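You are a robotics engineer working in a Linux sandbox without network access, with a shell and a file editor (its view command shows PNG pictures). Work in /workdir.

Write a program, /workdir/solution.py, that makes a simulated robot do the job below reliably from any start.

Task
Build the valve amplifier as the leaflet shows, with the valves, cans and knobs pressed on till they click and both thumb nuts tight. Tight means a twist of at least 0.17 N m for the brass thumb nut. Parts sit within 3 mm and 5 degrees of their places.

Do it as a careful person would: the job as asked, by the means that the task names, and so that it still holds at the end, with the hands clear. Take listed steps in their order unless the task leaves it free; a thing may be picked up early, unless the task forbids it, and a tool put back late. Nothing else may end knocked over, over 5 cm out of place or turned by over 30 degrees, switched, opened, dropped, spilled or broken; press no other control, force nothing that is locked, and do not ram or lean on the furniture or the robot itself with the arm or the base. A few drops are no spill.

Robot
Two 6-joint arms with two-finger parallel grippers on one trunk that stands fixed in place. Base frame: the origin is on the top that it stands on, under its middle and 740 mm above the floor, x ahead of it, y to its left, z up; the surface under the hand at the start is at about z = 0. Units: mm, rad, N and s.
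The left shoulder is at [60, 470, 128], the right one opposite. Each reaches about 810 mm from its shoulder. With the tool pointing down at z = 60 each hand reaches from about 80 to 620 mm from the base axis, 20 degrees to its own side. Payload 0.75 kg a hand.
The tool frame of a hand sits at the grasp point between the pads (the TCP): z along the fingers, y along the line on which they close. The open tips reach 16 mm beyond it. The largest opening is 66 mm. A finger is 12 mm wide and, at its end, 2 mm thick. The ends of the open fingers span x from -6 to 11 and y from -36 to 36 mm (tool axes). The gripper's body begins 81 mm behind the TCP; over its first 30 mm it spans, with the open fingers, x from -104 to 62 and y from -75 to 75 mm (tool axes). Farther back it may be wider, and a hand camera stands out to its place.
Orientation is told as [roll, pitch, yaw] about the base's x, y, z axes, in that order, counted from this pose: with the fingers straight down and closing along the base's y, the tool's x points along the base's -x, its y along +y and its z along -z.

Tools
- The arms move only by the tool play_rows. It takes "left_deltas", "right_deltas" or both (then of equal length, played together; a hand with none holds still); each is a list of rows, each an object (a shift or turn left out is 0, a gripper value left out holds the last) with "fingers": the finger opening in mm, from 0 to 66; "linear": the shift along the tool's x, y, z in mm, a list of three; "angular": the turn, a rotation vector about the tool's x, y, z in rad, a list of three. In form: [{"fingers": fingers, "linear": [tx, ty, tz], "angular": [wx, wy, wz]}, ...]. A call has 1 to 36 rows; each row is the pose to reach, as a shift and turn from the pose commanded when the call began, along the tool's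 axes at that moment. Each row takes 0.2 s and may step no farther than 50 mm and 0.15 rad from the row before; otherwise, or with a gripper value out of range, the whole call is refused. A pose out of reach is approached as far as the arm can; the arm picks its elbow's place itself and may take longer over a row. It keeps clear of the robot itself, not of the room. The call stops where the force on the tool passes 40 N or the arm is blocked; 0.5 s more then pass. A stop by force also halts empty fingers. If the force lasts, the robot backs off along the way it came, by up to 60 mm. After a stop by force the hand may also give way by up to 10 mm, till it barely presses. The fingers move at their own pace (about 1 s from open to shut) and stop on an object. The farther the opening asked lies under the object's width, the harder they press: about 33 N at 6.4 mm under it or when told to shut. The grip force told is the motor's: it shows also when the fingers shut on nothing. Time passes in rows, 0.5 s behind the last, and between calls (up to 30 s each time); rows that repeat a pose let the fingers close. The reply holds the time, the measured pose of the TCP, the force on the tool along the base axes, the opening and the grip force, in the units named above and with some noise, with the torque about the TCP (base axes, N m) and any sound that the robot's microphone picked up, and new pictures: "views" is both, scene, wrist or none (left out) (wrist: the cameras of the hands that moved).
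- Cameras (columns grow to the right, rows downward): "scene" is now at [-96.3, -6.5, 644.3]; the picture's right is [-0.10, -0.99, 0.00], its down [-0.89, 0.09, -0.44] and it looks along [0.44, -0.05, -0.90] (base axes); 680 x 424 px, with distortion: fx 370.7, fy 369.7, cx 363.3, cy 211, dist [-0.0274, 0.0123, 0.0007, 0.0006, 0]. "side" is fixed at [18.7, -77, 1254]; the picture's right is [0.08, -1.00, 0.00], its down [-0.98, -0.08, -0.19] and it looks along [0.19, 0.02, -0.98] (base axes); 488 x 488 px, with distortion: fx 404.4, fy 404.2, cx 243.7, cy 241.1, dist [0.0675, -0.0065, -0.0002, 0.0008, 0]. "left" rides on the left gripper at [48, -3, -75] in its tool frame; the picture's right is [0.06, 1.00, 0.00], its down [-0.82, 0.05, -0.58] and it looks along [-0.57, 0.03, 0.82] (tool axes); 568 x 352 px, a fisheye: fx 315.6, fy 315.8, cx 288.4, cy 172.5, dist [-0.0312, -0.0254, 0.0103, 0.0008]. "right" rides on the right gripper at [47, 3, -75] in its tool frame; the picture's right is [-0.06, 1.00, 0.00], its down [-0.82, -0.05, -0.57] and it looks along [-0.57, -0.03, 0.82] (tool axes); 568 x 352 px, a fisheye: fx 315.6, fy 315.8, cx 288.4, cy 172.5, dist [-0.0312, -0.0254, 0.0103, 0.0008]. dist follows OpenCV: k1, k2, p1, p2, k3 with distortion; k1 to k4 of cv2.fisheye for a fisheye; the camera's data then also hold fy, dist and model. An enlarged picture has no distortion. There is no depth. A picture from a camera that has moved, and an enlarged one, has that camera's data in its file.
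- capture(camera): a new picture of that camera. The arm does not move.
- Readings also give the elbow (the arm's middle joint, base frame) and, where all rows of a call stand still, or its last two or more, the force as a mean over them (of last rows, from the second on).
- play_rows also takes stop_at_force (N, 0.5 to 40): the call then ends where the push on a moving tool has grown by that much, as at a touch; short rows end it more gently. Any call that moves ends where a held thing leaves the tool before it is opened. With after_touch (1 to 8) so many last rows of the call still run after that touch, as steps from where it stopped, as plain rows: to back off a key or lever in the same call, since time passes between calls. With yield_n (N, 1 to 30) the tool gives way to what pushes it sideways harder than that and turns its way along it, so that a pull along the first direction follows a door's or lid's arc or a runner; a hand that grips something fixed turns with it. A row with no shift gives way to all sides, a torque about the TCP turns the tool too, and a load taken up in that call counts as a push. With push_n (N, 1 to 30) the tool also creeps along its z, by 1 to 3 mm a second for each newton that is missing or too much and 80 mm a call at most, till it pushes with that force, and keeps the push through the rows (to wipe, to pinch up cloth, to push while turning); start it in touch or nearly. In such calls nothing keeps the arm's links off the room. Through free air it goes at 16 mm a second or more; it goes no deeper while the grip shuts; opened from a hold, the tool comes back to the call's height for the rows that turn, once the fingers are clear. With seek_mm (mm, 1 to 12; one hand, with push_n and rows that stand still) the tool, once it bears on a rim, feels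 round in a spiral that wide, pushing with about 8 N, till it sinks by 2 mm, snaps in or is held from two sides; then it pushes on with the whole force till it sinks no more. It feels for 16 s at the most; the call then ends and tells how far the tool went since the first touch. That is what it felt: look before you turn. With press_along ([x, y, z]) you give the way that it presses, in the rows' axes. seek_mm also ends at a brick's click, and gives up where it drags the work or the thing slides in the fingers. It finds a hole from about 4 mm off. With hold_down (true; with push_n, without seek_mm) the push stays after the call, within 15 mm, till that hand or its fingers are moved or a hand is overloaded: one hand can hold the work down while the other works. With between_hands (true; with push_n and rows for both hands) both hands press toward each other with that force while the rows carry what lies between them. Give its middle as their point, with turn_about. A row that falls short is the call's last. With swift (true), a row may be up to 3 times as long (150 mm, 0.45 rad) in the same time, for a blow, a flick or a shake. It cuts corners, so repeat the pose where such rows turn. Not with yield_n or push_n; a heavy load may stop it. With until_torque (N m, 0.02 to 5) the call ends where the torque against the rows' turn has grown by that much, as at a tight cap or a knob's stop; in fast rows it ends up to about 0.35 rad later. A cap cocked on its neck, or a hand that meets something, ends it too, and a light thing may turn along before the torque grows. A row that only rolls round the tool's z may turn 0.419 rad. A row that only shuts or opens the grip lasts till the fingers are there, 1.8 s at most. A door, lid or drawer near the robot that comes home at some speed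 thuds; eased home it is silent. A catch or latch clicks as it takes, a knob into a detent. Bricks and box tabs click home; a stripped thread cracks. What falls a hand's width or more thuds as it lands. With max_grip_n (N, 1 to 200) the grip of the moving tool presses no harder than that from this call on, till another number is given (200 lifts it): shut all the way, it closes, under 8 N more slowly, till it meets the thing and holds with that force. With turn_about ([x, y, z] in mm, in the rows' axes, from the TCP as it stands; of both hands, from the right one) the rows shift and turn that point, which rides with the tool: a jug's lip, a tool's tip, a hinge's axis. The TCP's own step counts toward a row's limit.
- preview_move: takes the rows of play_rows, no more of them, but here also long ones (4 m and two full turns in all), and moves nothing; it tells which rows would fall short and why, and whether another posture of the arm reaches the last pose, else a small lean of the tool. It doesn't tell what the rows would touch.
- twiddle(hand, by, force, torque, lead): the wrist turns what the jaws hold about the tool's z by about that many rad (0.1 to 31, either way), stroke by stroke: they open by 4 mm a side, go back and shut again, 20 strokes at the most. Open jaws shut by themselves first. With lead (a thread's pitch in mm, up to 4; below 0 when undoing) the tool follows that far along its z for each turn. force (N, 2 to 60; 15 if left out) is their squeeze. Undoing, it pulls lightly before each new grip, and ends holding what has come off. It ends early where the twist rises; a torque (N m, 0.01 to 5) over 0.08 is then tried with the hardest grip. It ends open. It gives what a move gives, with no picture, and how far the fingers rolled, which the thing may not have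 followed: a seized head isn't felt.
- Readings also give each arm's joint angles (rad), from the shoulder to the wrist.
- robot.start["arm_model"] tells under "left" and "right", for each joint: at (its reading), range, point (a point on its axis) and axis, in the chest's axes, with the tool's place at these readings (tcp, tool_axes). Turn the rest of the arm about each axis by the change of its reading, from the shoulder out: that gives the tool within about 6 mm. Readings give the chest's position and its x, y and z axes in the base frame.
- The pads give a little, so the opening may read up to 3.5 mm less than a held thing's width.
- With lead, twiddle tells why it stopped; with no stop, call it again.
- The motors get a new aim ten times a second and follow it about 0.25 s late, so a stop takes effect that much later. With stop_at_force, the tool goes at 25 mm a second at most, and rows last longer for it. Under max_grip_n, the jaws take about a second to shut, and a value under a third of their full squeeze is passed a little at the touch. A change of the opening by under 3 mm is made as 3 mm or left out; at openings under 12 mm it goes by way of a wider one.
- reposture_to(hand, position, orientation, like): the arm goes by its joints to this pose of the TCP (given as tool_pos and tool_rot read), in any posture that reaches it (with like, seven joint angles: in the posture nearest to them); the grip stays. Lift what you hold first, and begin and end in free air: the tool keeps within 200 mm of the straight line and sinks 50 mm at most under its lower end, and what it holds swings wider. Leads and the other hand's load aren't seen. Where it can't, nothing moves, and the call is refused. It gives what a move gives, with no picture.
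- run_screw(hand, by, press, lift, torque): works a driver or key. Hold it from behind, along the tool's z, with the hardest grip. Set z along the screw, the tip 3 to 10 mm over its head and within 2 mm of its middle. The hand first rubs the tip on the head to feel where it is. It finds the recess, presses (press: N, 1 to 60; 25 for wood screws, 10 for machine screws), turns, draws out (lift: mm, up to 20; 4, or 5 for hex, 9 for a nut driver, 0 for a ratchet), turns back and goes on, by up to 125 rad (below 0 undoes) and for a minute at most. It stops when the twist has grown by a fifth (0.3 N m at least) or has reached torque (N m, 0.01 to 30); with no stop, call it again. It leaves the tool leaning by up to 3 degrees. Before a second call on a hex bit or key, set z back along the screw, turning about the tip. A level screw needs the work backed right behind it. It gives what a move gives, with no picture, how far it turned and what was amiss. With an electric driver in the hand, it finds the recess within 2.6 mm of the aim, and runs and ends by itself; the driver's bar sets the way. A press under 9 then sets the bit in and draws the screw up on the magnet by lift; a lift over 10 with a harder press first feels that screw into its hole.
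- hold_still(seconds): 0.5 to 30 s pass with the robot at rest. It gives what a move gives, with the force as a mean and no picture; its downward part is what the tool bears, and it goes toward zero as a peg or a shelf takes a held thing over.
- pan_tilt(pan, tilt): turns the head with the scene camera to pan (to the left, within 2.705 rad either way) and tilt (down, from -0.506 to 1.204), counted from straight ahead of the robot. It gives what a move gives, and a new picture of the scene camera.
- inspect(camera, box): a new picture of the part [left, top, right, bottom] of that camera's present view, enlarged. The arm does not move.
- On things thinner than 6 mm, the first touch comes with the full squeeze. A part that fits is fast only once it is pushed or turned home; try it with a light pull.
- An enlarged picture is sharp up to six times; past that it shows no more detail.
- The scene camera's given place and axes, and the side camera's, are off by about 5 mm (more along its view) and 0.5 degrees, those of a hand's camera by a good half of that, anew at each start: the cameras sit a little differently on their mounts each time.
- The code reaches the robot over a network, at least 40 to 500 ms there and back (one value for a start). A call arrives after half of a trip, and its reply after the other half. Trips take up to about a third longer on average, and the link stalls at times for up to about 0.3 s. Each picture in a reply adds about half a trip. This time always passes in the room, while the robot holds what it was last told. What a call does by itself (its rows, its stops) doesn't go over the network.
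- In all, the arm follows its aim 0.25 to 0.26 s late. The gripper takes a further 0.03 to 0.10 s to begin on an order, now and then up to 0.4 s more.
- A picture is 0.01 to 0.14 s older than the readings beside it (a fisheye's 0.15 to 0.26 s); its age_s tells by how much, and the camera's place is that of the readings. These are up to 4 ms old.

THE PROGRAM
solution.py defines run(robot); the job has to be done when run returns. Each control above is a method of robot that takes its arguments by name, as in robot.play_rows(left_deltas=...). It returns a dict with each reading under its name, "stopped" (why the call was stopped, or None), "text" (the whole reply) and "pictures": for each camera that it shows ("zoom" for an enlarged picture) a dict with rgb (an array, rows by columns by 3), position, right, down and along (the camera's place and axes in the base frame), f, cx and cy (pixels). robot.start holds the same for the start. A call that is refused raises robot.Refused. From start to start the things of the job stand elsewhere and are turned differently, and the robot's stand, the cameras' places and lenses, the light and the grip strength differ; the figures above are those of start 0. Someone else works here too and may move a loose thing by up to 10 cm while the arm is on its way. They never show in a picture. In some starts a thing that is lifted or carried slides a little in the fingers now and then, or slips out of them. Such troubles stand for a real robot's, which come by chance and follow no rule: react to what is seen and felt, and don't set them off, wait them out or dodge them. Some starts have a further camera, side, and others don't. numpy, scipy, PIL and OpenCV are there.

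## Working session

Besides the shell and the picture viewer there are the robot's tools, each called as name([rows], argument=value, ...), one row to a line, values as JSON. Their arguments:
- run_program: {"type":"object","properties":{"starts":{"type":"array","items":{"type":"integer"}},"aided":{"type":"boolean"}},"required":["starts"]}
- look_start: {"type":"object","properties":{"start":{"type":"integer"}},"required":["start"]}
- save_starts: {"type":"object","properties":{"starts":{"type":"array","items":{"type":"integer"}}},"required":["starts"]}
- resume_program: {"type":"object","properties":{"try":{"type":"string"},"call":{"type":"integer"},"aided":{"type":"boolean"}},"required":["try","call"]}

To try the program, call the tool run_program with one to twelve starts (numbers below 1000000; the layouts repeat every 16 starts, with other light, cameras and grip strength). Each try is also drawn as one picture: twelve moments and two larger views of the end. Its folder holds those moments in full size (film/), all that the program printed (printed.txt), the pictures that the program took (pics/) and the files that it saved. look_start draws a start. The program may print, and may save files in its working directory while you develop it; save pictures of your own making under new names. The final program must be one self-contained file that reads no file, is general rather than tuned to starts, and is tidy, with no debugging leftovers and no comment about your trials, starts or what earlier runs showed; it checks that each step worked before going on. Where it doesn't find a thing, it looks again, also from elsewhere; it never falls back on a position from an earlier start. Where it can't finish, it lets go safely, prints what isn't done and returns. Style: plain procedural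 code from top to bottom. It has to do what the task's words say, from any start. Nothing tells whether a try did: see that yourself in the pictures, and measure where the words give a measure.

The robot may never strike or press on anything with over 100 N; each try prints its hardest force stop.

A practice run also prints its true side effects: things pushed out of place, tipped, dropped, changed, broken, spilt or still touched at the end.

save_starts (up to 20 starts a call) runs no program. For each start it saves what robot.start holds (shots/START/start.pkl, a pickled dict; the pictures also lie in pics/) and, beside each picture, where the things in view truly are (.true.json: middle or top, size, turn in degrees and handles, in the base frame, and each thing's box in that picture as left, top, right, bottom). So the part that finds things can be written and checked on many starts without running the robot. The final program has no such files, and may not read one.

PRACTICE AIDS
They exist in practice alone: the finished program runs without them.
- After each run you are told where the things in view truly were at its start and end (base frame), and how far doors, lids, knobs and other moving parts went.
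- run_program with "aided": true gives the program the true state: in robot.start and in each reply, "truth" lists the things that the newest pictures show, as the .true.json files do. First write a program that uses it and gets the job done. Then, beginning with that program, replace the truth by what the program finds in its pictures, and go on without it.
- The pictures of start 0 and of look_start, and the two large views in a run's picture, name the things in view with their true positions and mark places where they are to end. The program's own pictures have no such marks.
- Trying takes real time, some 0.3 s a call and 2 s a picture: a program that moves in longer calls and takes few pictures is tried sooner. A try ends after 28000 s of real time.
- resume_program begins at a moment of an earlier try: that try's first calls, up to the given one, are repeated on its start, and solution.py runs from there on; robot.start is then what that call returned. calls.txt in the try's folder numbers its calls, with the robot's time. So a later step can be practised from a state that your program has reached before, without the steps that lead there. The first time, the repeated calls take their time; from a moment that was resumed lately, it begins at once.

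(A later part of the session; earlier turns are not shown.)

```bash
cd /workdir && cat src/55_find.py
```

```text
# ---------------------------------------------------------------- finding the parts

LEAFLET = [piece(cube((0, 0, LEAFLET_SLANT / 2), (0, LEAFLET_HALF, LEAFLET_SLANT / 2)), PAPER)]
TABLE_LOW, TABLE_HIGH = np.array([-50, -620]), np.array([720, 440])
ANY_FACE, ANY_TILT = np.linspace(0, np.pi, 3), np.linspace(0, np.pi, 13)
WIDE_OPEN = 66.0
SHEEN = "the sheen of a metal rod"


def colours_at(view, points):
    pixels = np.float32(project(view, points))
    return np.float32(cv2.remap(view.rgb, pixels[..., 0], pixels[..., 1], cv2.INTER_LINEAR) / S.white[view.camera])


def lowest(kind, poses):
    return apply(poses, kind.corners)[..., 2].min(-1)


def middle_of(kind, pose):
    return apply(pose, (0, 0, kind.height / 2))


def body_height(kind):
    """How far up a part the middle of its main piece is."""
    heights = kind.shape[0].points[:, 2]
    return (heights.min() + heights.max()) / 2


def attitudes(kind, tilts):
    """Poses of a part at these angles from upright, each with its mark over the origin and its lowest point level with it."""
    poses = []
    for tilt in tilts[tilts < kind.most_tilt + 0.01]:
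        headings = max(round(36 * np.sin(tilt)), 1) if kind.is_round else 120 if kind is GUARD else 28
        for spin in (0, np.pi / 2) if kind is TRANSFORMER and np.sin(tilt) > 0.01 else (0,):
            poses += list(turn(Z, around(headings)) @ turn(Y, tilt) @ turn(Z, spin))
    poses = np.array(poses)
    return shift(*-apply(poses, kind.mark).T[:2], -lowest(kind, poses)) @ poses


def outside_chassis(point):
    return (abs(apply(inverse(S.chassis), point)[:2]) - CHASSIS_HALF).max()


def on_chassis(part):
    return outside_chassis(middle_of(part.kind, part.pose)) < 0


def levels_near(point, step):
    """The heights at which a fallen part may have come to rest here."""
    outside = outside_chassis(point)
    return np.arange(PLATE_Z if outside < -25 else 0, 135 if outside < 25 else 35, step)


def patches(views, box, detail):
    return [p for p in (patch(view, box, detail) for view in views) if p]


def streaks_in(view, pose, radius, heights):
    """From 0 to 1: how much of this piece of a lying part is streaked along its axis, as by pins or by a sheen."""
    points = np.concatenate([disc(share * radius, z) for share in (0.3, 0.65, 1) for z in heights])
    along = np.diff(project(view, apply(pose, [(0, 0, 0), (0, 0, 10)])), axis=0)[0]
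    across = round((heading(along) / np.pi + 0.5) * DIRECTIONS) % DIRECTIONS
    return view.edges[across][nearest_pixel(view.tint, project(view, apply(pose, points)))].mean()


def fit_resting(views, kind, pose):
    """The part at rest that these views show near a pose; one view cannot tell its height or slope.

    Its score tells how clear its edges are, its evidence also how many of them there are."""
    middle, free = middle_of(kind, pose), 0.1 if len(views) == 1 else 1.0
    slope = (0.01 if abs(pose[2, 2]) > 0.999 else 0.2) * free
    close = patches(views, apply(pose, cube((0, 0, kind.height / 2), (*kind.half + 20, kind.height / 2 + 20))), 4.0)
    fitted, scores = refine(close, kind.shape, pose, shift(*middle), (10, 10, 5 * free ** 2, slope, slope, 0.3))
    if kind.is_round:
        fitted = fitted @ turn(Z, -to_vector(inverse(pose) @ fitted)[5])
    lying = abs(fitted[2, 2]) < 0.85
    if kind is SPACER and lying:  # only its sheen tells it from other grey things
        sheen = sum(streaks_in(view, fitted, 6.5, range(6, 47, 5)) for view in close) / len(views)
        scores = scores * np.interp(sheen, (0.1, 0.5), (0.3, 1.2))
    pins = sum(streaks_in(view, fitted, 6, (4, 7, 10)) for view in close) if kind.plugs_in and lying else 0.0
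    evidence = (scores - 0.2) @ [outline(view, kind.shape, fitted).weights.sum() for view in close]
    sunk = max(-2 - lowest(kind, fitted), 0)
    return Record(kind=kind, pose=fitted, score=scores.sum() / len(views), evidence=evidence - 8 * sunk, pins=pins)


def look_alikes(kind, pose):
    """The other poses in which a part's body fills much the same space."""
    middle = shift(z=body_height(kind))
    turns = [frame(axes, 0) for axes in Rotation.create_group("O").as_matrix()] if kind is TRANSFORMER else [DOWN]
    return [pose @ middle @ other @ inverse(middle) for other in turns if other[1, :3].sum() > 0 and kind.most_tilt == np.pi]


def guesses(views, kind, mark_at, reach, tilts, levels):
    """Roughly fitting poses, with their scores, of a part whose mark the first view shows within reach of a point."""
    pixel, size = project(views[0], mark_at), length(kind.corners - kind.mark).max() + reach + 6
    ends = on_level(views[0], pixel, min(levels)), on_level(views[0], pixel, max(levels) + kind.height)
    wide = patches(views, np.concatenate([cube(end, (size, size, 0)) for end in ends]), 1.3)
    offsets = grid((-reach, -reach), (reach, reach), 2.0 if reach < 20 else 2.5).reshape(-1, 3)
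    tried = []
    for rest in attitudes(kind, tilts) if wide else ():
        height = apply(rest, kind.mark)[2]
        centres = np.array([on_level(views[0], pixel, level + height) for level in levels]) - (0, 0, height)
        shifts = (centres[:, None] + offsets).reshape(-1, 3)
        scores = sum(rough_scores(view, kind.shape, shift(*centres.mean(0)) @ rest, shifts - centres.mean(0)) for view in wide)
        tried.append((scores.max(), shift(*shifts[scores.argmax()]) @ rest))
    return sorted(tried, key=lambda t: -t[0])


def signs(view, sign, size, z):
    """The points at height z where a colour, a set of rings or a rod's sheen shows best."""
    points = grid(TABLE_LOW, TABLE_HIGH, 1.0, z)
    rgb = cv2.GaussianBlur(colours_at(view, points), (0, 0), 0.8)
    along_x, along_y = np.gradient(rgb.mean(-1))

    def edges(c, s):
        edge = np.maximum(abs(along_x * c + along_y * s) - abs(along_y * c - along_x * s) - 0.002, 0)
        return edge / (edge + 0.01)

    ways = circle(1, 0, around(24))[:, :2].astype(np.float32)
    if isinstance(sign, tuple):
        votes = sum(np.roll(edges(c, s), (-round(radius * c), -round(radius * s)), (0, 1)) for c, s in ways for radius in sign)
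        votes = votes / (24 * len(sign))
    elif sign == SHEEN:
        x, y = np.mgrid[-24:25, -24:25]
        rods = [np.float32((abs(x * c + y * s) < 7) & (abs(y * c - x * s) < 23)) for c, s in ways[:12]]
        grey = likeness(tint_of(rgb), GREY)
        votes = np.max([cv2.filter2D(edges(*way) * grey, -1, rod / rod.sum()) for way, rod in zip(ways, rods)], 0)
    else:
        votes = cv2.GaussianBlur(likeness(tint_of(rgb), sign) * rgb.any(-1), (0, 0), 0.4 * size)
    peaks = (votes == ndimage.maximum_filter(votes, 19)) & (votes > 0.15)
    return points[peaks][np.argsort(-votes[peaks])]


def behind_fixtures(view, points):
    """Which of these points are seen on a fitted part, the leaflet or the robot rather than on the table."""
    pixels = project(view, points)
    hidden = distance(on_level(view, pixels, PLATE_Z), fixed_solids()) < -4
    covers = [apply(S.chassis @ seat, part_points(kind)) for kind, seat in S.fitted]
    for cover in covers + ([] if S.leaflet is None else [apply(S.leaflet, LEAFLET[0].points)]):
        hidden |= within(pixels, silhouette(view, cover), 4.0)
    return hidden


def overlap(view, a, b):
    """Whether two finds are seen in much the same place."""
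    return any(within(project(view, apply(p.pose, [p.kind.mark, (0, 0, p.kind.height / 2)])),
                      silhouette(view, apply(q.pose, part_points(q.kind))), 3.0).any() for p, q in ((a, b), (b, a)))


def distinct(view, parts):
    """These finds, the best first, without those that repeat a better one."""
    kept = []
    for part in sorted(parts, key=lambda p: -p.score):
        if not any(overlap(view, part, other) for other in kept):
            kept.append(part)
    return kept


def is_free(kind, pose):
    """Whether a part could be here, going by what has been fitted."""
    fitted = [part_solid(other, S.chassis @ seat) for other, seat in S.fitted if not (other.plugs_in and kind in (SHIELD, GUARD))]
    return distance(middle_of(kind, pose)[None], fitted)[0] > 0


def finds(view, kind, rough):
    """The parts that these rough guesses turn out to be. Places where a closer look showed none count for less."""
    rough = [pose for _, pose in sorted(rough, key=lambda g: -g[0]) if is_free(kind, pose)]
    parts = [fit_resting([view], kind, pose) for pose in rough[:20]]
    for part in parts:
        part.score -= 0.08 * sum(length((middle_of(kind, part.pose) - place)[:2]) < 25 for name, place in S.mistaken if name == kind.name)
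    return distinct(view, [part for part in parts if part.score > 0.25])


def usual_marks(view, kind, level):
    """Where the marks of parts may be that stand or lie at this level in their usual way."""
    height = kind.height if isinstance(kind.sign, tuple) else kind.mark[2]
    return signs(view, kind.sign, kind.half.min(), level + height) + (0, 0, kind.mark[2] - height)


def detect(view, kind):
    """The parts of a kind that stand or lie on the table in their usual way."""
    level = GUARD_REST_Z if kind is GUARD else 0.0
    tilts = ANY_FACE[:2 if kind.plugs_in or kind is SHIELD else 1]
    reach = 4 if isinstance(kind.sign, tuple) else 2 * round(0.35 * kind.half.max()) + 4
    marks = usual_marks(view, kind, level)
    marks = marks[~behind_fixtures(view, marks)][:18]
    return finds(view, kind, [guess for at in marks for guess in guesses([view], kind, at, reach, tilts, [level])[:3]])


def detect_fallen(view, kind, spot):
    """The parts of a kind round a spot, whichever way they lie and on whatever."""
    marks = [] if kind is GUARD else list(signs(view, SHEEN if kind is SPACER else kind.shape[0].colour, kind.half.min(), spot[2] + 15)[:10])
    if isinstance(kind.sign, tuple):
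        marks += list(usual_marks(view, kind, spot[2])[:3])
    return finds(view, kind, [guess for at in marks for guess in guesses([view], kind, at, 20, ANY_TILT, levels_near(at, 28))[:4]])


def find_leaflet(view):
    """The frame of the leaflet's foot, with z running up the sheet; None where none is seen."""
    wide = patch(view, cube((600, -100, 100), (180, 480, 100)), 0.45)
    offsets = grid((-100, -48), (100, 48), 4.0).reshape(-1, 3)
    tried = []
    for y, yaw in itertools.product(range(-300, 200, 100), np.arange(-0.15, 0.16, 0.025)):
        pose = shift(540, y) @ turn(Z, yaw) @ turn(Y, LEAFLET_LEAN)
        scores = rough_scores(wide, LEAFLET, pose, offsets)
        tried.append((scores.max(), shift(*offsets[scores.argmax()]) @ pose))
    score, pose = max(tried, key=lambda t: t[0])
    note("leaflet", score, pose[:2, 3], heading(pose[:2, 0]))  # dev
    return pose if score > 0.3 else None


def known(kind):
    return [part for part in S.loose if part.kind is kind]


def still_to_fit(kind):
    return sum(other is kind for other, _ in STEPS[len(S.fitted):])


def forget(part):
    S.loose = [other for other in S.loose if other is not part]


def survey():
    """Look over the whole table for the loose parts; those that the head cannot see well are kept as they were."""
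    for hand in (LEFT, RIGHT):
        park(hand)
    follow_chassis()
    view = panorama(WORK_AREA)
    S.table_tint = np.median(tint_of(colours_at(view, grid((100, -500), (520, 330), 10))), (0, 1))
    if S.leaflet is None:
        S.leaflet = find_leaflet(view)
    S.loose = [part for part in S.loose if on_chassis(part) or behind_fixtures(view, apply(part.pose, part_points(part.kind))).any()]
    for kind in KINDS:
        missing = still_to_fit(kind) - len(known(kind))
        if missing > 0:
            S.loose += [part for part in detect(view, kind) if not any(overlap(view, part, old) for old in known(kind))][:missing]
    note("survey", [(p.kind.name[:9], middle_of(p.kind, p.pose).round().astype(int).tolist(), round(float(p.score), 2)) for p in S.loose])  # dev


def viewpoint(hand, point, slant, far, solids, across=(0, 0, 0)):
    """Motor angles from which the hand's camera sees a point at about this slant, if possible from across a direction."""
    random, tries = np.random.default_rng(S.attempts), 2500
    slants = abs(slant + random.normal(0, 0.25, tries))
    cameras = (shift(*point) @ turn(Z, random.uniform(-np.pi, np.pi, tries)) @ turn(Y, slants) @ shift(z=far) @ DOWN
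               @ turn(Z, random.uniform(-np.pi, np.pi, tries)))
    tools = cameras @ turn(X, -0.17) @ inverse(S.arms[hand].mount)
    motors = motors_for(hand, tools)
    usable = joint_room(motors) > 0.03
    ways, tools, motors = -cameras[usable, :3, 2], tools[usable], motors[usable]
    sight = distance(point + ways[:, None] * np.arange(21, far, 12.0)[:, None], solids).min(-1)
    room = room_for_hand(tools, WIDE_OPEN, solids)
    cost = (1.5 * abs(slants[usable] - slant) + 0.5 * abs(ways @ across) + 0.05 * abs(motors - S.arms[hand].goal).sum(1)
            + 0.03 * np.maximum(18 - sight, 0) + 0.01 * np.maximum(160 - stretch(hand, motors), 0))
    if not (room > 22).any():
        raise Trouble(f"the {hand} hand has no room to look at the place")
    return motors[np.where(room > 22, cost, np.inf).argmin()]


def look_from(hand, motors):
    park(other_than(hand))
    travel(hand, motors, fingers=WIDE_OPEN)
    set_fingers(hand, WIDE_OPEN)


def look_at_part(camera, kind, pose, margin=22):
    points = apply(pose, part_points(kind))
    return look(camera, np.concatenate([points + step for step in cube((0, 0, 0), (margin, margin, 0))[::2]]))


def examine(hand, part):
    """Look at a loose part from above and from the side, and bring its pose up to date; where it is gone, forget it."""
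    kind, middle, views = part.kind, middle_of(part.kind, part.pose), []
    axis = part.pose[:3, 2] * (1, 1, 0)
    across = np.cross(axis, UP) if kind in (KNOB, NUT) else axis  # only their faces tell which way round these two lie
    for slant in (0, 0.7):
        look_from(hand, viewpoint(hand, middle, slant, 190 + 0.8 * kind.half.max(), obstacles(part), across))
        views.append(look_at_part(hand, kind, part.pose, 35))
    fits, mark = [fit_resting(views, kind, part.pose)], apply(part.pose, kind.mark)
    for reach, tilts, levels, count in ((14, ANY_FACE, [max(lowest(kind, part.pose), 0)], 4), (20, ANY_TILT, levels_near(middle, 11), 12)):
        fits += [fit_resting(views, kind, pose) for _, pose in guesses(views, kind, mark, reach, tilts, levels)[:count]]
        best = max(fits, key=lambda fit: (is_free(kind, fit.pose), fit.evidence))
        if best.score > 0.42:
            break
    for _ in range(2):
        fits = [best] + [fit_resting(views, kind, pose) for pose in [best.pose] + look_alikes(kind, best.pose)]
        best = max(fits, key=lambda fit: fit.evidence + 15 * fit.pins)
    note("examined", kind.name, best.score, best.evidence, len(fits), middle_of(kind, best.pose), middle_of(kind, best.pose) - middle, best.pose[:3, 2]); seen("examine", views, kind, best.pose)  # dev
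    if best.score < 0.3 or not is_free(kind, best.pose):
        forget(part)
        S.mistaken.append((kind.name, middle))
        raise Trouble(f"the {kind.name} is not where it was thought to be")
    part.pose, part.score = best.pose, best.score
    return views


def nearer_hand(point):
    return LEFT if point[1] > -30 else RIGHT


def confirm(part):
    """Examine a part with the nearer hand, or else the other one. Tells whether it is there."""
    nearer = nearer_hand(part.pose[:3, 3])
    for hand in (nearer, other_than(nearer)):
        if any(other is part for other in S.loose):
            with contextlib.suppress(Trouble):
                return bool(examine(hand, part))
    return False


def search(kind):
    """Look for one more part with the hands' cameras: first round the place where it was lost, then all over the table."""
    spots = np.concatenate([S.lost_at[None] * (1, 1, 0), grid((-40, -560), (660, 420), 140).reshape(-1, 3)])
    away = length((spots - S.lost_at)[:, :2])
    for slant, index in sorted(itertools.product((0, 0.5), range(len(spots))), key=lambda v: away[v[1]] + 400 * v[0]):
        spot = spots[index] + (0, 0, levels_near(spots[index], 28)[0])
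        hand = nearer_hand(spot)
        if away[index] > SEARCH_LIMIT[0] - 400 * slant: break  # dev
        with contextlib.suppress(Trouble):
            look_from(hand, viewpoint(hand, spot, slant, 330, obstacles()))
            view = look(hand, cube(spot, (105, 105, 0)))
            parts = detect_fallen(view, kind, spot)
            note("search", spot, slant, [(middle_of(kind, p.pose).round().tolist(), round(float(p.score), 2)) for p in parts]); seen("search", [view], kind, parts[0].pose if parts else shift(*spot))  # dev
            for part in [part for part in parts if not any(overlap(view, part, other) for other in known(kind))][:2]:
                S.loose.append(part)
                if confirm(part):
                    return
                forget(part)
    raise Hopeless(f"the {kind.name} was not found anywhere")


def find_again(kind):
    """Make sure where all loose parts of a kind are."""
    survey()
    for part in known(kind):
        confirm(part)
    while len(known(kind)) < still_to_fit(kind):
        search(kind)
```

```bash
cd /workdir && cat src/60_pick.py
```

```text
# ---------------------------------------------------------------- picking up

FIT, PASS, MOVE = "to fit it", "to hand it over", "to move it"
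BACK_OFF = 45.0
RACK_TOP = 30.0
DETOUR = 22.0  # what putting a part down and taking it anew costs, in mm of room for the fingers


def not_table(view, points):
    """Which of these points a view shows in another colour than the table's."""
    off = tint_of(cv2.GaussianBlur(colours_at(view, points), (0, 0), 0.8)) - S.table_tint
    return (length(off[..., :2]) > 0.17) | (off[..., 2] < -0.9) | (off[..., 2] > 0.35)


def clutter_round(view, part):
    """From a view from above, a map of how far each place round a part is from anything else; below zero on it."""
    corner = middle_of(part.kind, part.pose)[:2] - 240
    points = grid(corner, corner + 480, 2.0, 18)
    pixels, scale = project(view, points).reshape(-1, 2), pixels_per_mm(view, part.pose[:3, 3])
    taken = not_table(view, points) & colours_at(view, points).any(-1)
    for cover in [apply(part.pose, p.points) for p in part.kind.shape] + view.hidden_by:
        taken &= ~within(pixels, silhouette(view, cover), -3.5 * scale).reshape(taken.shape)
    taken = ndimage.binary_opening(taken)
    return Record(corner=corner, gaps=2 * (ndimage.distance_transform_edt(~taken) - ndimage.distance_transform_edt(taken)) - 3)


def from_clutter(points, clutter):
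    """How far points are from the things on such a map, all taken to be as high as the valves' rack."""
    cells = np.clip((points[..., :2] - clutter.corner) / 2 + 0.5, 0, len(clutter.gaps) - 1).astype(int)
    return np.maximum(clutter.gaps[cells[..., 0], cells[..., 1]].clip(-8, 30), points[..., 2] - RACK_TOP)


def lowest_tip(tools, width):
    return apply(tools, finger_points(width, (0,)).reshape(-1, 3))[..., 2].min(-1)


def room_to_grip(tools, width, solids):
    """Like room_for_hand, but the fingertips also have to stay above the table."""
    return np.minimum(room_for_hand(tools, width, solids), 20 * (lowest_tip(tools, width) - 1.5))


def gap_to_grip(tools, width, clutter):
    return from_clutter(apply(tools, finger_points(width).reshape(-1, 3)), clutter).min(-1)


def grips(heights, turns, leans, offsets=(0,), flips=(0,)):
    """Tool poses in a part's frame: at a height, from a side, leaning from its axis, and held back."""
    height, side, lean, offset, flip = np.array(list(itertools.product(heights, turns, leans, offsets, flips))).T
    return shift(z=height) @ turn(Z, side) @ turn(Y, lean) @ shift(z=offset) @ DOWN @ turn(Z, flip)


def lean_of(tools):
    """How far each tool is from pointing straight down."""
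    return np.arccos(-tools[..., 2, 2].clip(-1, 1))


def width_at(kind, grip):
    if not kind.is_round:
        return 2 * kind.half[abs(grip[..., :2, 1]).argmax(-1)]
    return np.where(grip[..., 2, 3] < 34, 2 * kind.half[0], kind.width)


def reach_for(hand, tools, back=BACK_OFF):
    return np.minimum(joint_room(motors_for(hand, tools)), joint_room(motors_for(hand, tools @ shift(z=-back))))


def seat_turns(kind, seat):
    """The poses, all equally right, that a part may have in its seat."""
    return S.chassis @ seat @ turn(Z, around(36 if kind.is_round else 2))


def reach_at_seat(hand, tools, kind, seat):
    above = shift(z=entry_depth(kind, seat) + 20) @ tools
    return np.minimum(joint_room(motors_for(hand, tools)), joint_room(motors_for(hand, above)))


def top_grips(hand, kind, seat):
    """The grips from above, each with its cost in mm of room; infinite where it cannot fit the part."""
    if kind is GUARD:
        choices = grips([kind.grip, TIP + 2], around(2), (0, 0.13, -0.13, 0.26, -0.26))
        choices = (choices[:, None] @ turn(X, np.linspace(-0.12, 0.12, 7))).reshape(-1, 4, 4)
    else:
        choices = grips([kind.grip], around(24 if kind.is_round else 4), (0, 0.13, -0.13, 0.26, -0.26, 0.39, -0.39))
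    if seat is None:
        return choices, np.full(len(choices), np.inf)
    reach = reach_at_seat(hand, seat_turns(kind, seat)[:, None] @ choices, kind, seat).max(0)
    fits = (reach > 0) & ((lean_of(choices) < 0.01) | (kind is not NUT))
    askew = abs(choices[:, 2, 1])  # a plate held askew by its edges tips out of the grip easily
    shallow = choices[:, 2, 3] - kind.grip
    return choices, np.where(fits, 20 * lean_of(choices) + 80 * askew + 2 * shallow + 40 * np.maximum(0.3 - reach, 0), np.inf)


def fitting_hand(kind, seat):
    return min((RIGHT, LEFT), key=lambda hand: top_grips(hand, kind, seat)[1].min())


def releases(kind, grip):
    """How a part in this grip (or in several) can be left on the table: for each face that it can rest on, its pose
    there, the poses from which it falls on that face, and their costs; infinite where the hand has no room."""
    quarters = np.array((1, -1) if kind.plugs_in else (0, 2) if kind is GUARD else (0, 1, -1, 2))
    faces = quarters if kind.most_tilt == np.pi else np.fmod(quarters, 2)  # a tube is the same either way up
    standing = np.arctan2(2 * kind.half.min(), kind.height)
    shares = np.linspace(-0.5, 0.5, 7)
    tilts = np.pi / 2 * quarters[:, None] + np.where(quarters % 2, np.pi / 2 - standing, standing)[:, None] * shares
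    spin = np.pi / 2 - heading(grip[..., None, None, :3, 1])
    spun = turn(Z, spin if kind.is_round else np.pi / 2 * np.round(spin / (np.pi / 2))) @ shift(z=-kind.height / 2)
    rests, poses = (shift(z=-lowest(kind, p)) @ p for p in (turn(Y, np.pi / 2 * faces[:, None]) @ spun, turn(Y, tilts) @ spun))
    tools = poses @ grip[..., None, None, :, :]
    drop = np.maximum(2 - lowest_tip(tools, kind.width), 0)
    cost = DETOUR * (abs(faces[:, None]) * (not kind.plugs_in) + abs(shares)) + 15 * drop
    possible = (room_for_hand(shift(z=drop) @ tools, kind.width, []) > 0) & (lean_of(tools) < 1.15) & (drop < 9)
    return rests[..., 0, :, :], shift(z=drop) @ poses, np.where(possible, cost, np.inf)


def side_grips(hand, kind, pose, seat):
    """The grips that can only move a part, turn it over or hand it on, with their uses and costs."""
    sides = heading(pose[2, :2]) + around(32) if kind.is_round else around(4)
    if kind.plugs_in:
        leans = (0.8, 0.95, 1.17, 1.37, np.pi / 2, 1.77, 1.97, 2.2, 2.35, 2.8)
        choices = grips(np.arange(21, kind.height - 14, 5.0), sides, leans, (6, 10), (0, np.pi))
        lean, height = lean_of(choices), choices[:, 2, 3]
        passes = (height < kind.height - 41) & (lean > 1.3) & (lean < 2.4) & (hand == LEFT and seat is not None)
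        cost = 6 * lean_of(pose @ choices) + 5 * abs(np.cos(lean)) + np.where(passes, 0.05 * height, DETOUR)
        return choices, np.where(passes, PASS, MOVE), cost
    heights = body_height(kind) + max(kind.height / 2 - 16, 3) * np.array((-1, 0, 1))
    choices = grips(heights, (0,), np.linspace(0.2 * np.pi, np.pi, 17), (6, 9, 12, 14), (0, np.pi))
    shallow = apply(inverse(choices), (0, 0, body_height(kind)))[:, 2]
    cost = np.tile(DETOUR + releases(kind, choices)[2].min((1, 2)) + 0.8 * np.maximum(shallow - 8, 0), len(sides))
    choices = (turn(Z, sides)[:, None] @ choices).reshape(-1, 4, 4)
    return choices, np.full(len(choices), MOVE), cost + 6 * lean_of(pose @ choices)


def grip_choices(hand, kind, pose, seat):
    """The grips that this hand can reach, each with what it is good for and what it costs in mm of room."""
    choices, cost = top_grips(hand, kind, seat)
    uses = np.where(np.isfinite(cost), FIT, MOVE)
    cost = np.where(uses == FIT, cost, DETOUR * (3 if kind.plugs_in else 1) + 20 * lean_of(choices))
    if kind is not GUARD and (kind.plugs_in or pose[2, 2] < 0.97):
        choices, uses, cost = map(np.concatenate, zip((choices, uses, cost), side_grips(hand, kind, pose, seat)))
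    tools = pose @ choices
    usable = np.isfinite(cost) & (lean_of(tools) < 1.05) & (abs(tools[:, 2, 1]) < 0.6) & (reach_for(hand, tools) > 0)
    return choices[usable], uses[usable], cost[usable]


def clear_of_robot(hand, tool):
    """Ask the robot whether its own body leaves room for a grip and for the way into it."""
    for pose in (tool, tool @ shift(z=-BACK_OFF)):
        closer = shift(*4 * unit(SHOULDER[hand] - pose[:3, 3]) * (1, 1, 0)) @ pose
        rows = rows_to(hand, links(hand, motors_for(hand, closer[None]))[2])
        if "no clear posture" in act("preview_move", **{hand + "_deltas": rows})["text"]:
            return False
    return True


def choose_grip(hand, part, seat, clutter=None):
    """The best grip for this hand, with its use, its worth and how wide the fingers may open."""
    choices, uses, cost = grip_choices(hand, part.kind, part.pose, seat)
    if not len(choices):
        return Record(hand=hand, worth=-np.inf, room=-np.inf, gap=-np.inf)
    tools, widths, solids = part.pose @ choices, width_at(part.kind, choices), obstacles(part)
    motors, reach, (room, gap) = motors_for(hand, tools), reach_for(hand, tools), np.zeros((2, len(choices)))
    for width in np.unique(widths):
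        alike = widths == width
        room[alike] = room_to_grip(tools[alike], width + 8, solids)
        gap[alike] = np.minimum(room[alike], gap_to_grip(tools[alike], width + 8, clutter) if clutter else 20)
    for tried in S.tried_grips:
        cost = cost + 15 * np.exp(-(length(to_vector(inverse(tried) @ tools) / (20, 20, 20, 0.4, 0.4, 0.4))) ** 2)
    if part.kind is TRANSFORMER:
        cost = cost + 0.15 * np.maximum(stretch(hand, motors) - 500, 0)
    worth = (np.minimum(gap, 7) + 1.5 * np.minimum(gap, 0) + 3 * np.minimum(room, 0) - cost - 20 * np.maximum(0.25 - reach, 0)
             - 0.3 * abs(motors - S.arms[hand].goal).sum(1))
    ranked = np.argsort(-worth)[:30]
    best = next((index for index in ranked if not clutter or clear_of_robot(hand, tools[index])), ranked[0])
    note("  grip", hand, uses[best], choices[best][2, 3], "lean", lean_of(choices[best]), lean_of(tools[best]), "room", room[best], gap[best], gap.max(), "cost", cost[best], "reach", reach[best], stretch(hand, motors[best])) if clutter else 0  # dev
    return Record(hand=hand, pose=choices[best], use=uses[best], worth=worth[best], room=room[best], gap=gap[best],
                  opening=min(widths[best] + 8 + np.clip(2 * gap[best] - 4, 0, 8), WIDE_OPEN))


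def plan_nudge(hand, part, clutter):
    """Where the shut fingertips can start, and which shift of them gives a part most room; None where there is no such way."""
    kind, solids = part.kind, obstacles(part)
    middle, ground = middle_of(kind, part.pose), max(lowest(kind, part.pose), 0)
    headings, steps = heading(part.pose[:2, 2]) + around(16), np.arange(0, 170, 10.0)
    ways = circle(1, 0, headings)
    outline_points = apply(part.pose, part_points(kind)) * (1, 1, 0) + (0, 0, 10 if ground < 15 else ground + 25)
    swept = outline_points + (ways[:, None] * steps[:, None])[:, :, None]
    room = np.minimum(distance(swept, solids, 25.0), from_clutter(swept, clutter) + 3).min(-1)
    gains = room - room[0, 0] + 4 * np.minimum(np.minimum.accumulate(room, 1) - min(room[0, 0], 0), 0) - 0.06 * steps
    way, height, along, across, spin = np.array(list(itertools.product(
        range(16), np.linspace(4, 1.55 * (middle[2] - ground), 3), (-0.35, 0, 0.35), (-0.3, 0, 0.3), around(4)))).T
    way = way.astype(int)
    tools = (shift(*middle[:2], ground + height) @ turn(Z, headings[way]) @ turn(Y, along) @ turn(X, across) @ turn(Z, spin)
             @ DOWN @ shift(z=-TIP))
    fingers, backs = apply(tools, finger_points(0).reshape(-1, 3)), np.zeros(len(tools))
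    for _ in range(45):
        backs += 2.0 * (distance(fingers - (backs[:, None] * ways[way])[:, None], [part_solid(kind, part.pose)]).min(-1) < 2)
    far = steps[gains.argmax(1)][way] + 3
    path = shift(*np.moveaxis((np.linspace(0, far, 5) - backs)[..., None] * ways[way], -1, 0)) @ tools
    gap = np.minimum(room_to_grip(path, 0, solids), gap_to_grip(path, 0, clutter) + 3).min(0)
    usable = (reach_for(hand, path).min(0) > 0) & (gap > -2) & (gains.max(1)[way] > 4)
    worth = (gains.max(1)[way] + 2 * np.minimum(gap, 5) - 0.3 * height - 5 * (abs(along) + abs(across))
             + np.random.default_rng(S.attempts).normal(0, 2, 16)[way])
    best = np.where(usable, worth, -np.inf).argmax()
    note("  nudge", hand, usable.sum(), "room", room[0, 0], "gain", gains.max(1)[way[best]], "way", ways[way[best]], far[best], "tip", height[best], along[best], across[best], spin[best], "gap", gap[best])  # dev
    return (path[0, best], far[best] * ways[way[best]]) if usable.any() else None


def nudge(hand, part):
    """Push a part out of a tight place with the shut fingertips. Tells whether a way to do so was found."""
    middle = middle_of(part.kind, part.pose)
    look_from(hand, viewpoint(hand, middle, 0, 330, obstacles(part)))
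    plan = plan_nudge(hand, part, clutter_round(look(hand, cube(middle, (150, 150, 0))), part))
    if plan is None:
        return False
    start, step = plan
    set_fingers(hand, 0)
    approach(hand, start @ shift(z=-BACK_OFF))
    if not reach_in(hand, start):
        raise Trouble(f"the fingers met something before they were behind the {part.kind.name}")
    slide(hand, shift(*step) @ start, stop_at_force=18)
    part.pose = shift(*(tool_now(hand) - start)[:2, 3] - 3 * unit(step)[:2]) @ part.pose
    S.lost_at, S.tried_grips = middle_of(part.kind, part.pose), []
    let_go(hand)
    return True


def grips_well(hand, held):
    return -5 < opening(hand) - width_at(held.kind, inverse(held.pose)) < 3


def check_grip(hand):
    held = S.arms[hand].held
    if opening(hand) < 8:
        lose_hold(hand)
    if not grips_well(hand, held):
        raise Trouble(f"the {hand} hand does not hold the {held.kind.name} as it should")


def close_on(hand, kind, pose, use):
    set_fingers(hand, 0)
    held = Record(kind=kind, pose=inverse(tool_now(hand)) @ pose, use=use, tries=0)
    note("closed", hand, opening(hand), held.pose[:3, 3])  # dev
    if not grips_well(hand, held):
        raise Trouble(f"the {hand} hand did not get hold of the {kind.name}")
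    S.arms[hand].held = held


def measure_held(hand):
    """Find, with the hand's camera and the head's, how the part lies between the fingers: it may have slid or swung."""
    check_grip(hand)
    held, tool = S.arms[hand].held, tool_now(hand)
    kind = held.kind
    views = [look_at_part(camera, kind, tool @ held.pose, 18) for camera in (hand, SCENE)]
    box = apply(tool @ held.pose, cube((0, 0, kind.height / 2), (*kind.half + 24, kind.height / 2 + 20)))
    wide, close = patches(views, box, 1.3), patches(views, box, 4.0)
    centred = shift(y=-middle_of(kind, held.pose)[1]) @ held.pose
    slides = grid((-12, -12), (12, 18), 1.5).reshape(-1, 3)[:, [0, 2, 1]] @ tool[:3, :3].T
    tried = []
    for swing in np.arange(-0.5, 0.51, 0.05):
        swung = tool @ turn(Y, swing) @ centred
        scores = sum(rough_scores(view, kind.shape, swung, slides) for view in wide).reshape(17, 21)
        for index in np.flatnonzero(scores == ndimage.maximum_filter(scores, 3)):
            tried.append((scores.flat[index] * (1 - 0.2 * abs(swing)), shift(*slides[index]) @ swung))
    starts = [tool @ centred] + [pose for _, pose in sorted(tried, key=lambda t: -t[0])[:16]]
    fits = [refine(close, kind.shape, start, tool, (3, 0.5, 3, 0.005, 0.08, 0.005)) for start in starts]
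    pose, scores = fits[np.argmax([scores.sum() * (1 if index else 1.06) for index, (_, scores) in enumerate(fits)])]
    note("held", hand, scores, to_vector(inverse(tool) @ pose @ inverse(held.pose)), [round(float(f[1].mean()), 2) for f in fits[:5]]); seen("held", views, kind, pose)  # dev
    if scores.max() < 0.25:
        raise Trouble(f"the {kind.name} cannot be made out in the {hand} hand")
    held.pose = inverse(tool) @ pose


def pick(hand, part, seat):
    """Pick a loose part up or, where it lies too tight for that, push it clear."""
    kind = part.kind
    views = examine(hand, part)
    S.lost_at = middle_of(kind, part.pose)
    plan = choose_grip(hand, part, seat, clutter_round(views[0], part))
    if plan.gap < (0 if S.tried_grips else -5) and nudge(hand, part):
        return
    if plan.room < -5:
        raise Trouble(f"there is no room to grip the {kind.name}")
    S.tried_grips.append(part.pose @ plan.pose)
    approach(hand, part.pose @ plan.pose @ shift(z=-BACK_OFF))
    views.append(look_at_part(hand, kind, part.pose))
    before = part.pose  # dev
    part.pose = fit_resting(views, kind, part.pose).pose
    score = fit_resting(views[-1:], kind, part.pose).score
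    note("last look", score, middle_of(kind, part.pose) - middle_of(kind, before)); seen("last", views[-1:], kind, part.pose)  # dev
    if score < 0.25:
        raise Trouble(f"the {kind.name} has been moved")
    set_fingers(hand, plan.opening)
    slide(hand, part.pose @ plan.pose @ shift(z=-BACK_OFF + 8))
    if not reach_in(hand, part.pose @ plan.pose):
        raise Trouble(f"the fingers met something before they were round the {kind.name}")
    close_on(hand, kind, part.pose, plan.use)
    forget(part)
    S.tried_grips = []
    lift(hand, BACK_OFF)
    check_grip(hand)


def lift(hand, height):
    """Raise the hand straight up, as far as it reaches."""
    ends = shift(z=np.linspace(height, 0, 6)) @ tool_goal(hand)
    slide(hand, ends[(joint_room(motors_for(hand, ends)) > -0.1).argmax()])


def meeting_poses(held, seat):
    """Tool poses of both hands for passing a part from the left hand to the right one's fitting grip."""
    choices, cost = top_grips(RIGHT, held.kind, seat)
    choices = choices[cost <= cost.min() + 1]
    giver = hand_solids(inverse(held.pose), opening(LEFT) + 14)
    taker = np.concatenate([finger_points(held.kind.width + 14).reshape(-1, 3), BODY])
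    gaps = distance(apply(choices, taker), giver).min(-1)
    random, tries = np.random.default_rng(S.attempts), 3000
    chosen = random.choice(np.argsort(-np.minimum(gaps, 12))[:10], tries)
    lefts = (shift(*random.uniform((240, -40, 70), (420, 180, 190), (tries, 3)).T) @ turn(Z, random.normal(np.pi / 2, 0.6, tries))
             @ turn(Y, random.uniform(0.3, 1.3, tries)) @ DOWN @ turn(Z, random.uniform(-np.pi, np.pi, tries)))
    rights = lefts @ held.pose @ choices[chosen]
    reach = np.minimum(reach_for(LEFT, lefts), reach_for(RIGHT, rights, BACK_OFF + 40))
    lefts, rights, gaps, reach = (values[reach > 0.05] for values in (lefts, rights, gaps[chosen], reach))
    room = np.minimum.reduce([room_on_the_way(LEFT, lefts, obstacles()),
                              *(room_for_hand(rights @ shift(z=-back), WIDE_OPEN, obstacles()) for back in (0, BACK_OFF + 40))])
    twist = abs(motors_for(LEFT, lefts)[:, 3]) + abs(motors_for(RIGHT, rights)[:, 3])
    worth = np.minimum(room, 30) + 3 * np.minimum(gaps, 12) + 30 * np.minimum(reach, 0.3) - 0.12 * lefts[:, 2, 3] - 3 * twist
    if not len(worth) or gaps[worth.argmax()] < 2 or room[worth.argmax()] < 15:
        raise Trouble(f"the hands cannot meet over the {held.kind.name}")
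    best = worth.argmax()
    note("meeting", len(worth), lefts[best][:3, 3], lefts[best][:3, 2], rights[best][:3, 2], "gap", gaps[best], "room", room[best], reach[best], twist[best])  # dev
    return lefts[best], inverse(lefts[best] @ held.pose) @ rights[best]


def hand_over(seat):
    """Pass the part from the left hand to the right one."""
    held = S.arms[LEFT].held
    for _ in range(3):
        left, grip = meeting_poses(held, seat)
        before = held.pose
        approach(LEFT, left)
        measure_held(LEFT)
        if moved(held.kind, before, held.pose) < 8:
            break
    pose = tool_now(LEFT) @ held.pose
    travel(RIGHT, motors_for(RIGHT, pose @ grip @ shift(z=-BACK_OFF - 40)), fingers=WIDE_OPEN)
    settle(RIGHT, pose @ grip @ shift(z=-BACK_OFF))
    check_grip(LEFT)
    views = [look_at_part(RIGHT, held.kind, pose)]
    close = patches(views, cube(middle_of(held.kind, pose), held.kind.height / 2 + 15), 4.0)
    before = pose  # dev
    pose, score = refine(close, held.kind.shape, pose, pose @ grip, (2, 2, 1, 0.01, 0.01, 0.005), (3, 2, 1.5, 1, 0.7, 0.5, 0.3))
    note("right sees", score[0], to_vector(inverse(before @ grip) @ pose @ grip)); seen("meet", views, held.kind, pose)  # dev
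    set_fingers(RIGHT, held.kind.width + 14)
    settle(RIGHT, pose @ grip @ shift(z=-BACK_OFF + 8))
    if not reach_in(RIGHT, pose @ grip):
        raise Trouble(f"the right hand did not get round the {held.kind.name}")
    check_grip(LEFT)
    close_on(RIGHT, held.kind, pose, FIT)
    let_go(LEFT)
    park(LEFT)


def moved(kind, before, after):
    """How far apart two poses of a part put its surface."""
    return length(apply(after, part_points(kind)) - apply(before, part_points(kind))).max()


def let_go(hand):
    """Open the fingers and draw the hand back along them."""
    S.arms[hand].held = None
    set_fingers(hand, min(opening(hand) + 12, WIDE_OPEN))
    ends = tool_goal(hand) @ shift(z=np.linspace(-BACK_OFF, 0, 6))
    slide(hand, ends[(joint_room(motors_for(hand, ends)) > -0.1).argmax()])


def free_spots(kind, hand, taker):
    """Spots on the table that suit a part which one hand puts down and another picks up, with their worth."""
    spots = grid((90, -500), (520, 330), 5.0)
    taken = ndimage.binary_opening(not_table(panorama(WORK_AREA, 2), spots))
    free = 5.0 * ndimage.distance_transform_edt(np.pad(~taken, 1))[1:-1, 1:-1]
    free = np.minimum(free, distance(spots + (0, 0, 10), obstacles(), 200.0))
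    worth = (np.minimum(free - max(kind.half.max(), kind.height / 2), 35)
             - 0.5 * np.maximum(abs(length((spots - SHOULDER[taker])[..., :2]) - 400) - 130, 0)
             - 0.5 * np.maximum(length((spots - SHOULDER[hand])[..., :2]) - 540, 0))
    order = np.argsort(-worth.ravel())[:600:8]
    return spots.reshape(-1, 3)[order], worth.ravel()[order]


def set_down(hand, seat):
    """Put the held part on a free piece of table, in the way that it is best picked up from."""
    held = S.arms[hand].held
    kind, grip = held.kind, inverse(held.pose)
    taker = LEFT if kind.plugs_in else fitting_hand(kind, seat)
    spots, spot_worth = free_spots(kind, hand, taker)
    choices = []
    for (rest, poses, cost), facing in itertools.product(zip(*releases(kind, grip)), around(8)):
        places = shift(*spots.T) @ turn(Z, facing)
        tools = places[:, None] @ poses[np.isfinite(cost)] @ grip
        reach, room = reach_for(hand, tools), room_for_hand(tools, opening(hand) + 12, obstacles())
        worth = spot_worth[:, None] + np.minimum(room, 8) + 40 * np.minimum(reach, 0.3) - cost[np.isfinite(cost)]
        worth[(reach < 0) | (room < 0)] = -np.inf
        if np.isfinite(worth).any():
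            best = np.unravel_index(worth.argmax(), worth.shape)
            part = Record(kind=kind, pose=places[best[0]] @ rest, score=0.5)
            choices.append((worth[best] + max(choose_grip(taker, part, seat).worth, -150), tools[best], part))
    if not choices:
        raise Trouble(f"there is no free place to put the {kind.name} down")
    worth, tool, part = max(choices, key=lambda c: c[0])
    note("set down", hand, middle_of(kind, part.pose), part.pose[:3, 2], (tool @ held.pose)[:3, 2], worth, tool[:3, 2], len(choices))  # dev
    approach(hand, shift(z=BACK_OFF) @ tool)
    with contextlib.suppress(Trouble):
        measure_held(hand)
    slide(hand, shift(z=-min(lowest(kind, tool @ held.pose) + 1.5, lowest_tip(tool, opening(hand)))) @ tool, stop_at_force=8)
    S.loose.append(part)
    S.lost_at = middle_of(kind, part.pose)
    let_go(hand)


def best_plan(parts, seat):
    """Which of these parts to take, with which hand and how."""
    plans = [(choose_grip(hand, part, seat), part) for part in parts for hand in (LEFT, RIGHT)]
    plan, part = max(plans, key=lambda p: p[0].worth + 20 * p[1].score)
    if plan.worth == -np.inf:
        raise Trouble(f"the {part.kind.name} is out of reach")
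    return plan, part


def standing_in_the_way(plan, part):
    """The standing parts that the hand would knock over on this grip."""
    return [other for other in S.loose if other is not part and other.pose[2, 2] > 0.9 and other.kind.height > 40
            and room_for_hand(part.pose @ plan.pose, plan.opening, [part_solid(other.kind, other.pose)]) < 1]


def holder():
    return next((hand for hand in (RIGHT, LEFT) if S.arms[hand].held), None)


def fetch(kind, seat):
    """Get a part of this kind into a hand that can fit it; tells which hand that is."""
    for _ in range(12):
        hand = holder()
        if hand is None:
            if not known(kind):
                search(kind)
            plan, part = best_plan([part for part in known(kind) if on_chassis(part)] or known(kind), seat)
            in_the_way = standing_in_the_way(plan, part)
            if in_the_way:
                plan, part = best_plan(in_the_way, None)
            pick(plan.hand, part, None if in_the_way else seat)
            continue
        held = S.arms[hand].held
        held.tries += 1
        if held.use == MOVE or held.tries > 2:
            set_down(hand, seat if held.kind is kind else None)
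        elif held.use == PASS:
            hand_over(seat)
        else:
            return hand
    raise Trouble(f"no good grip on the {kind.name} was had")
```

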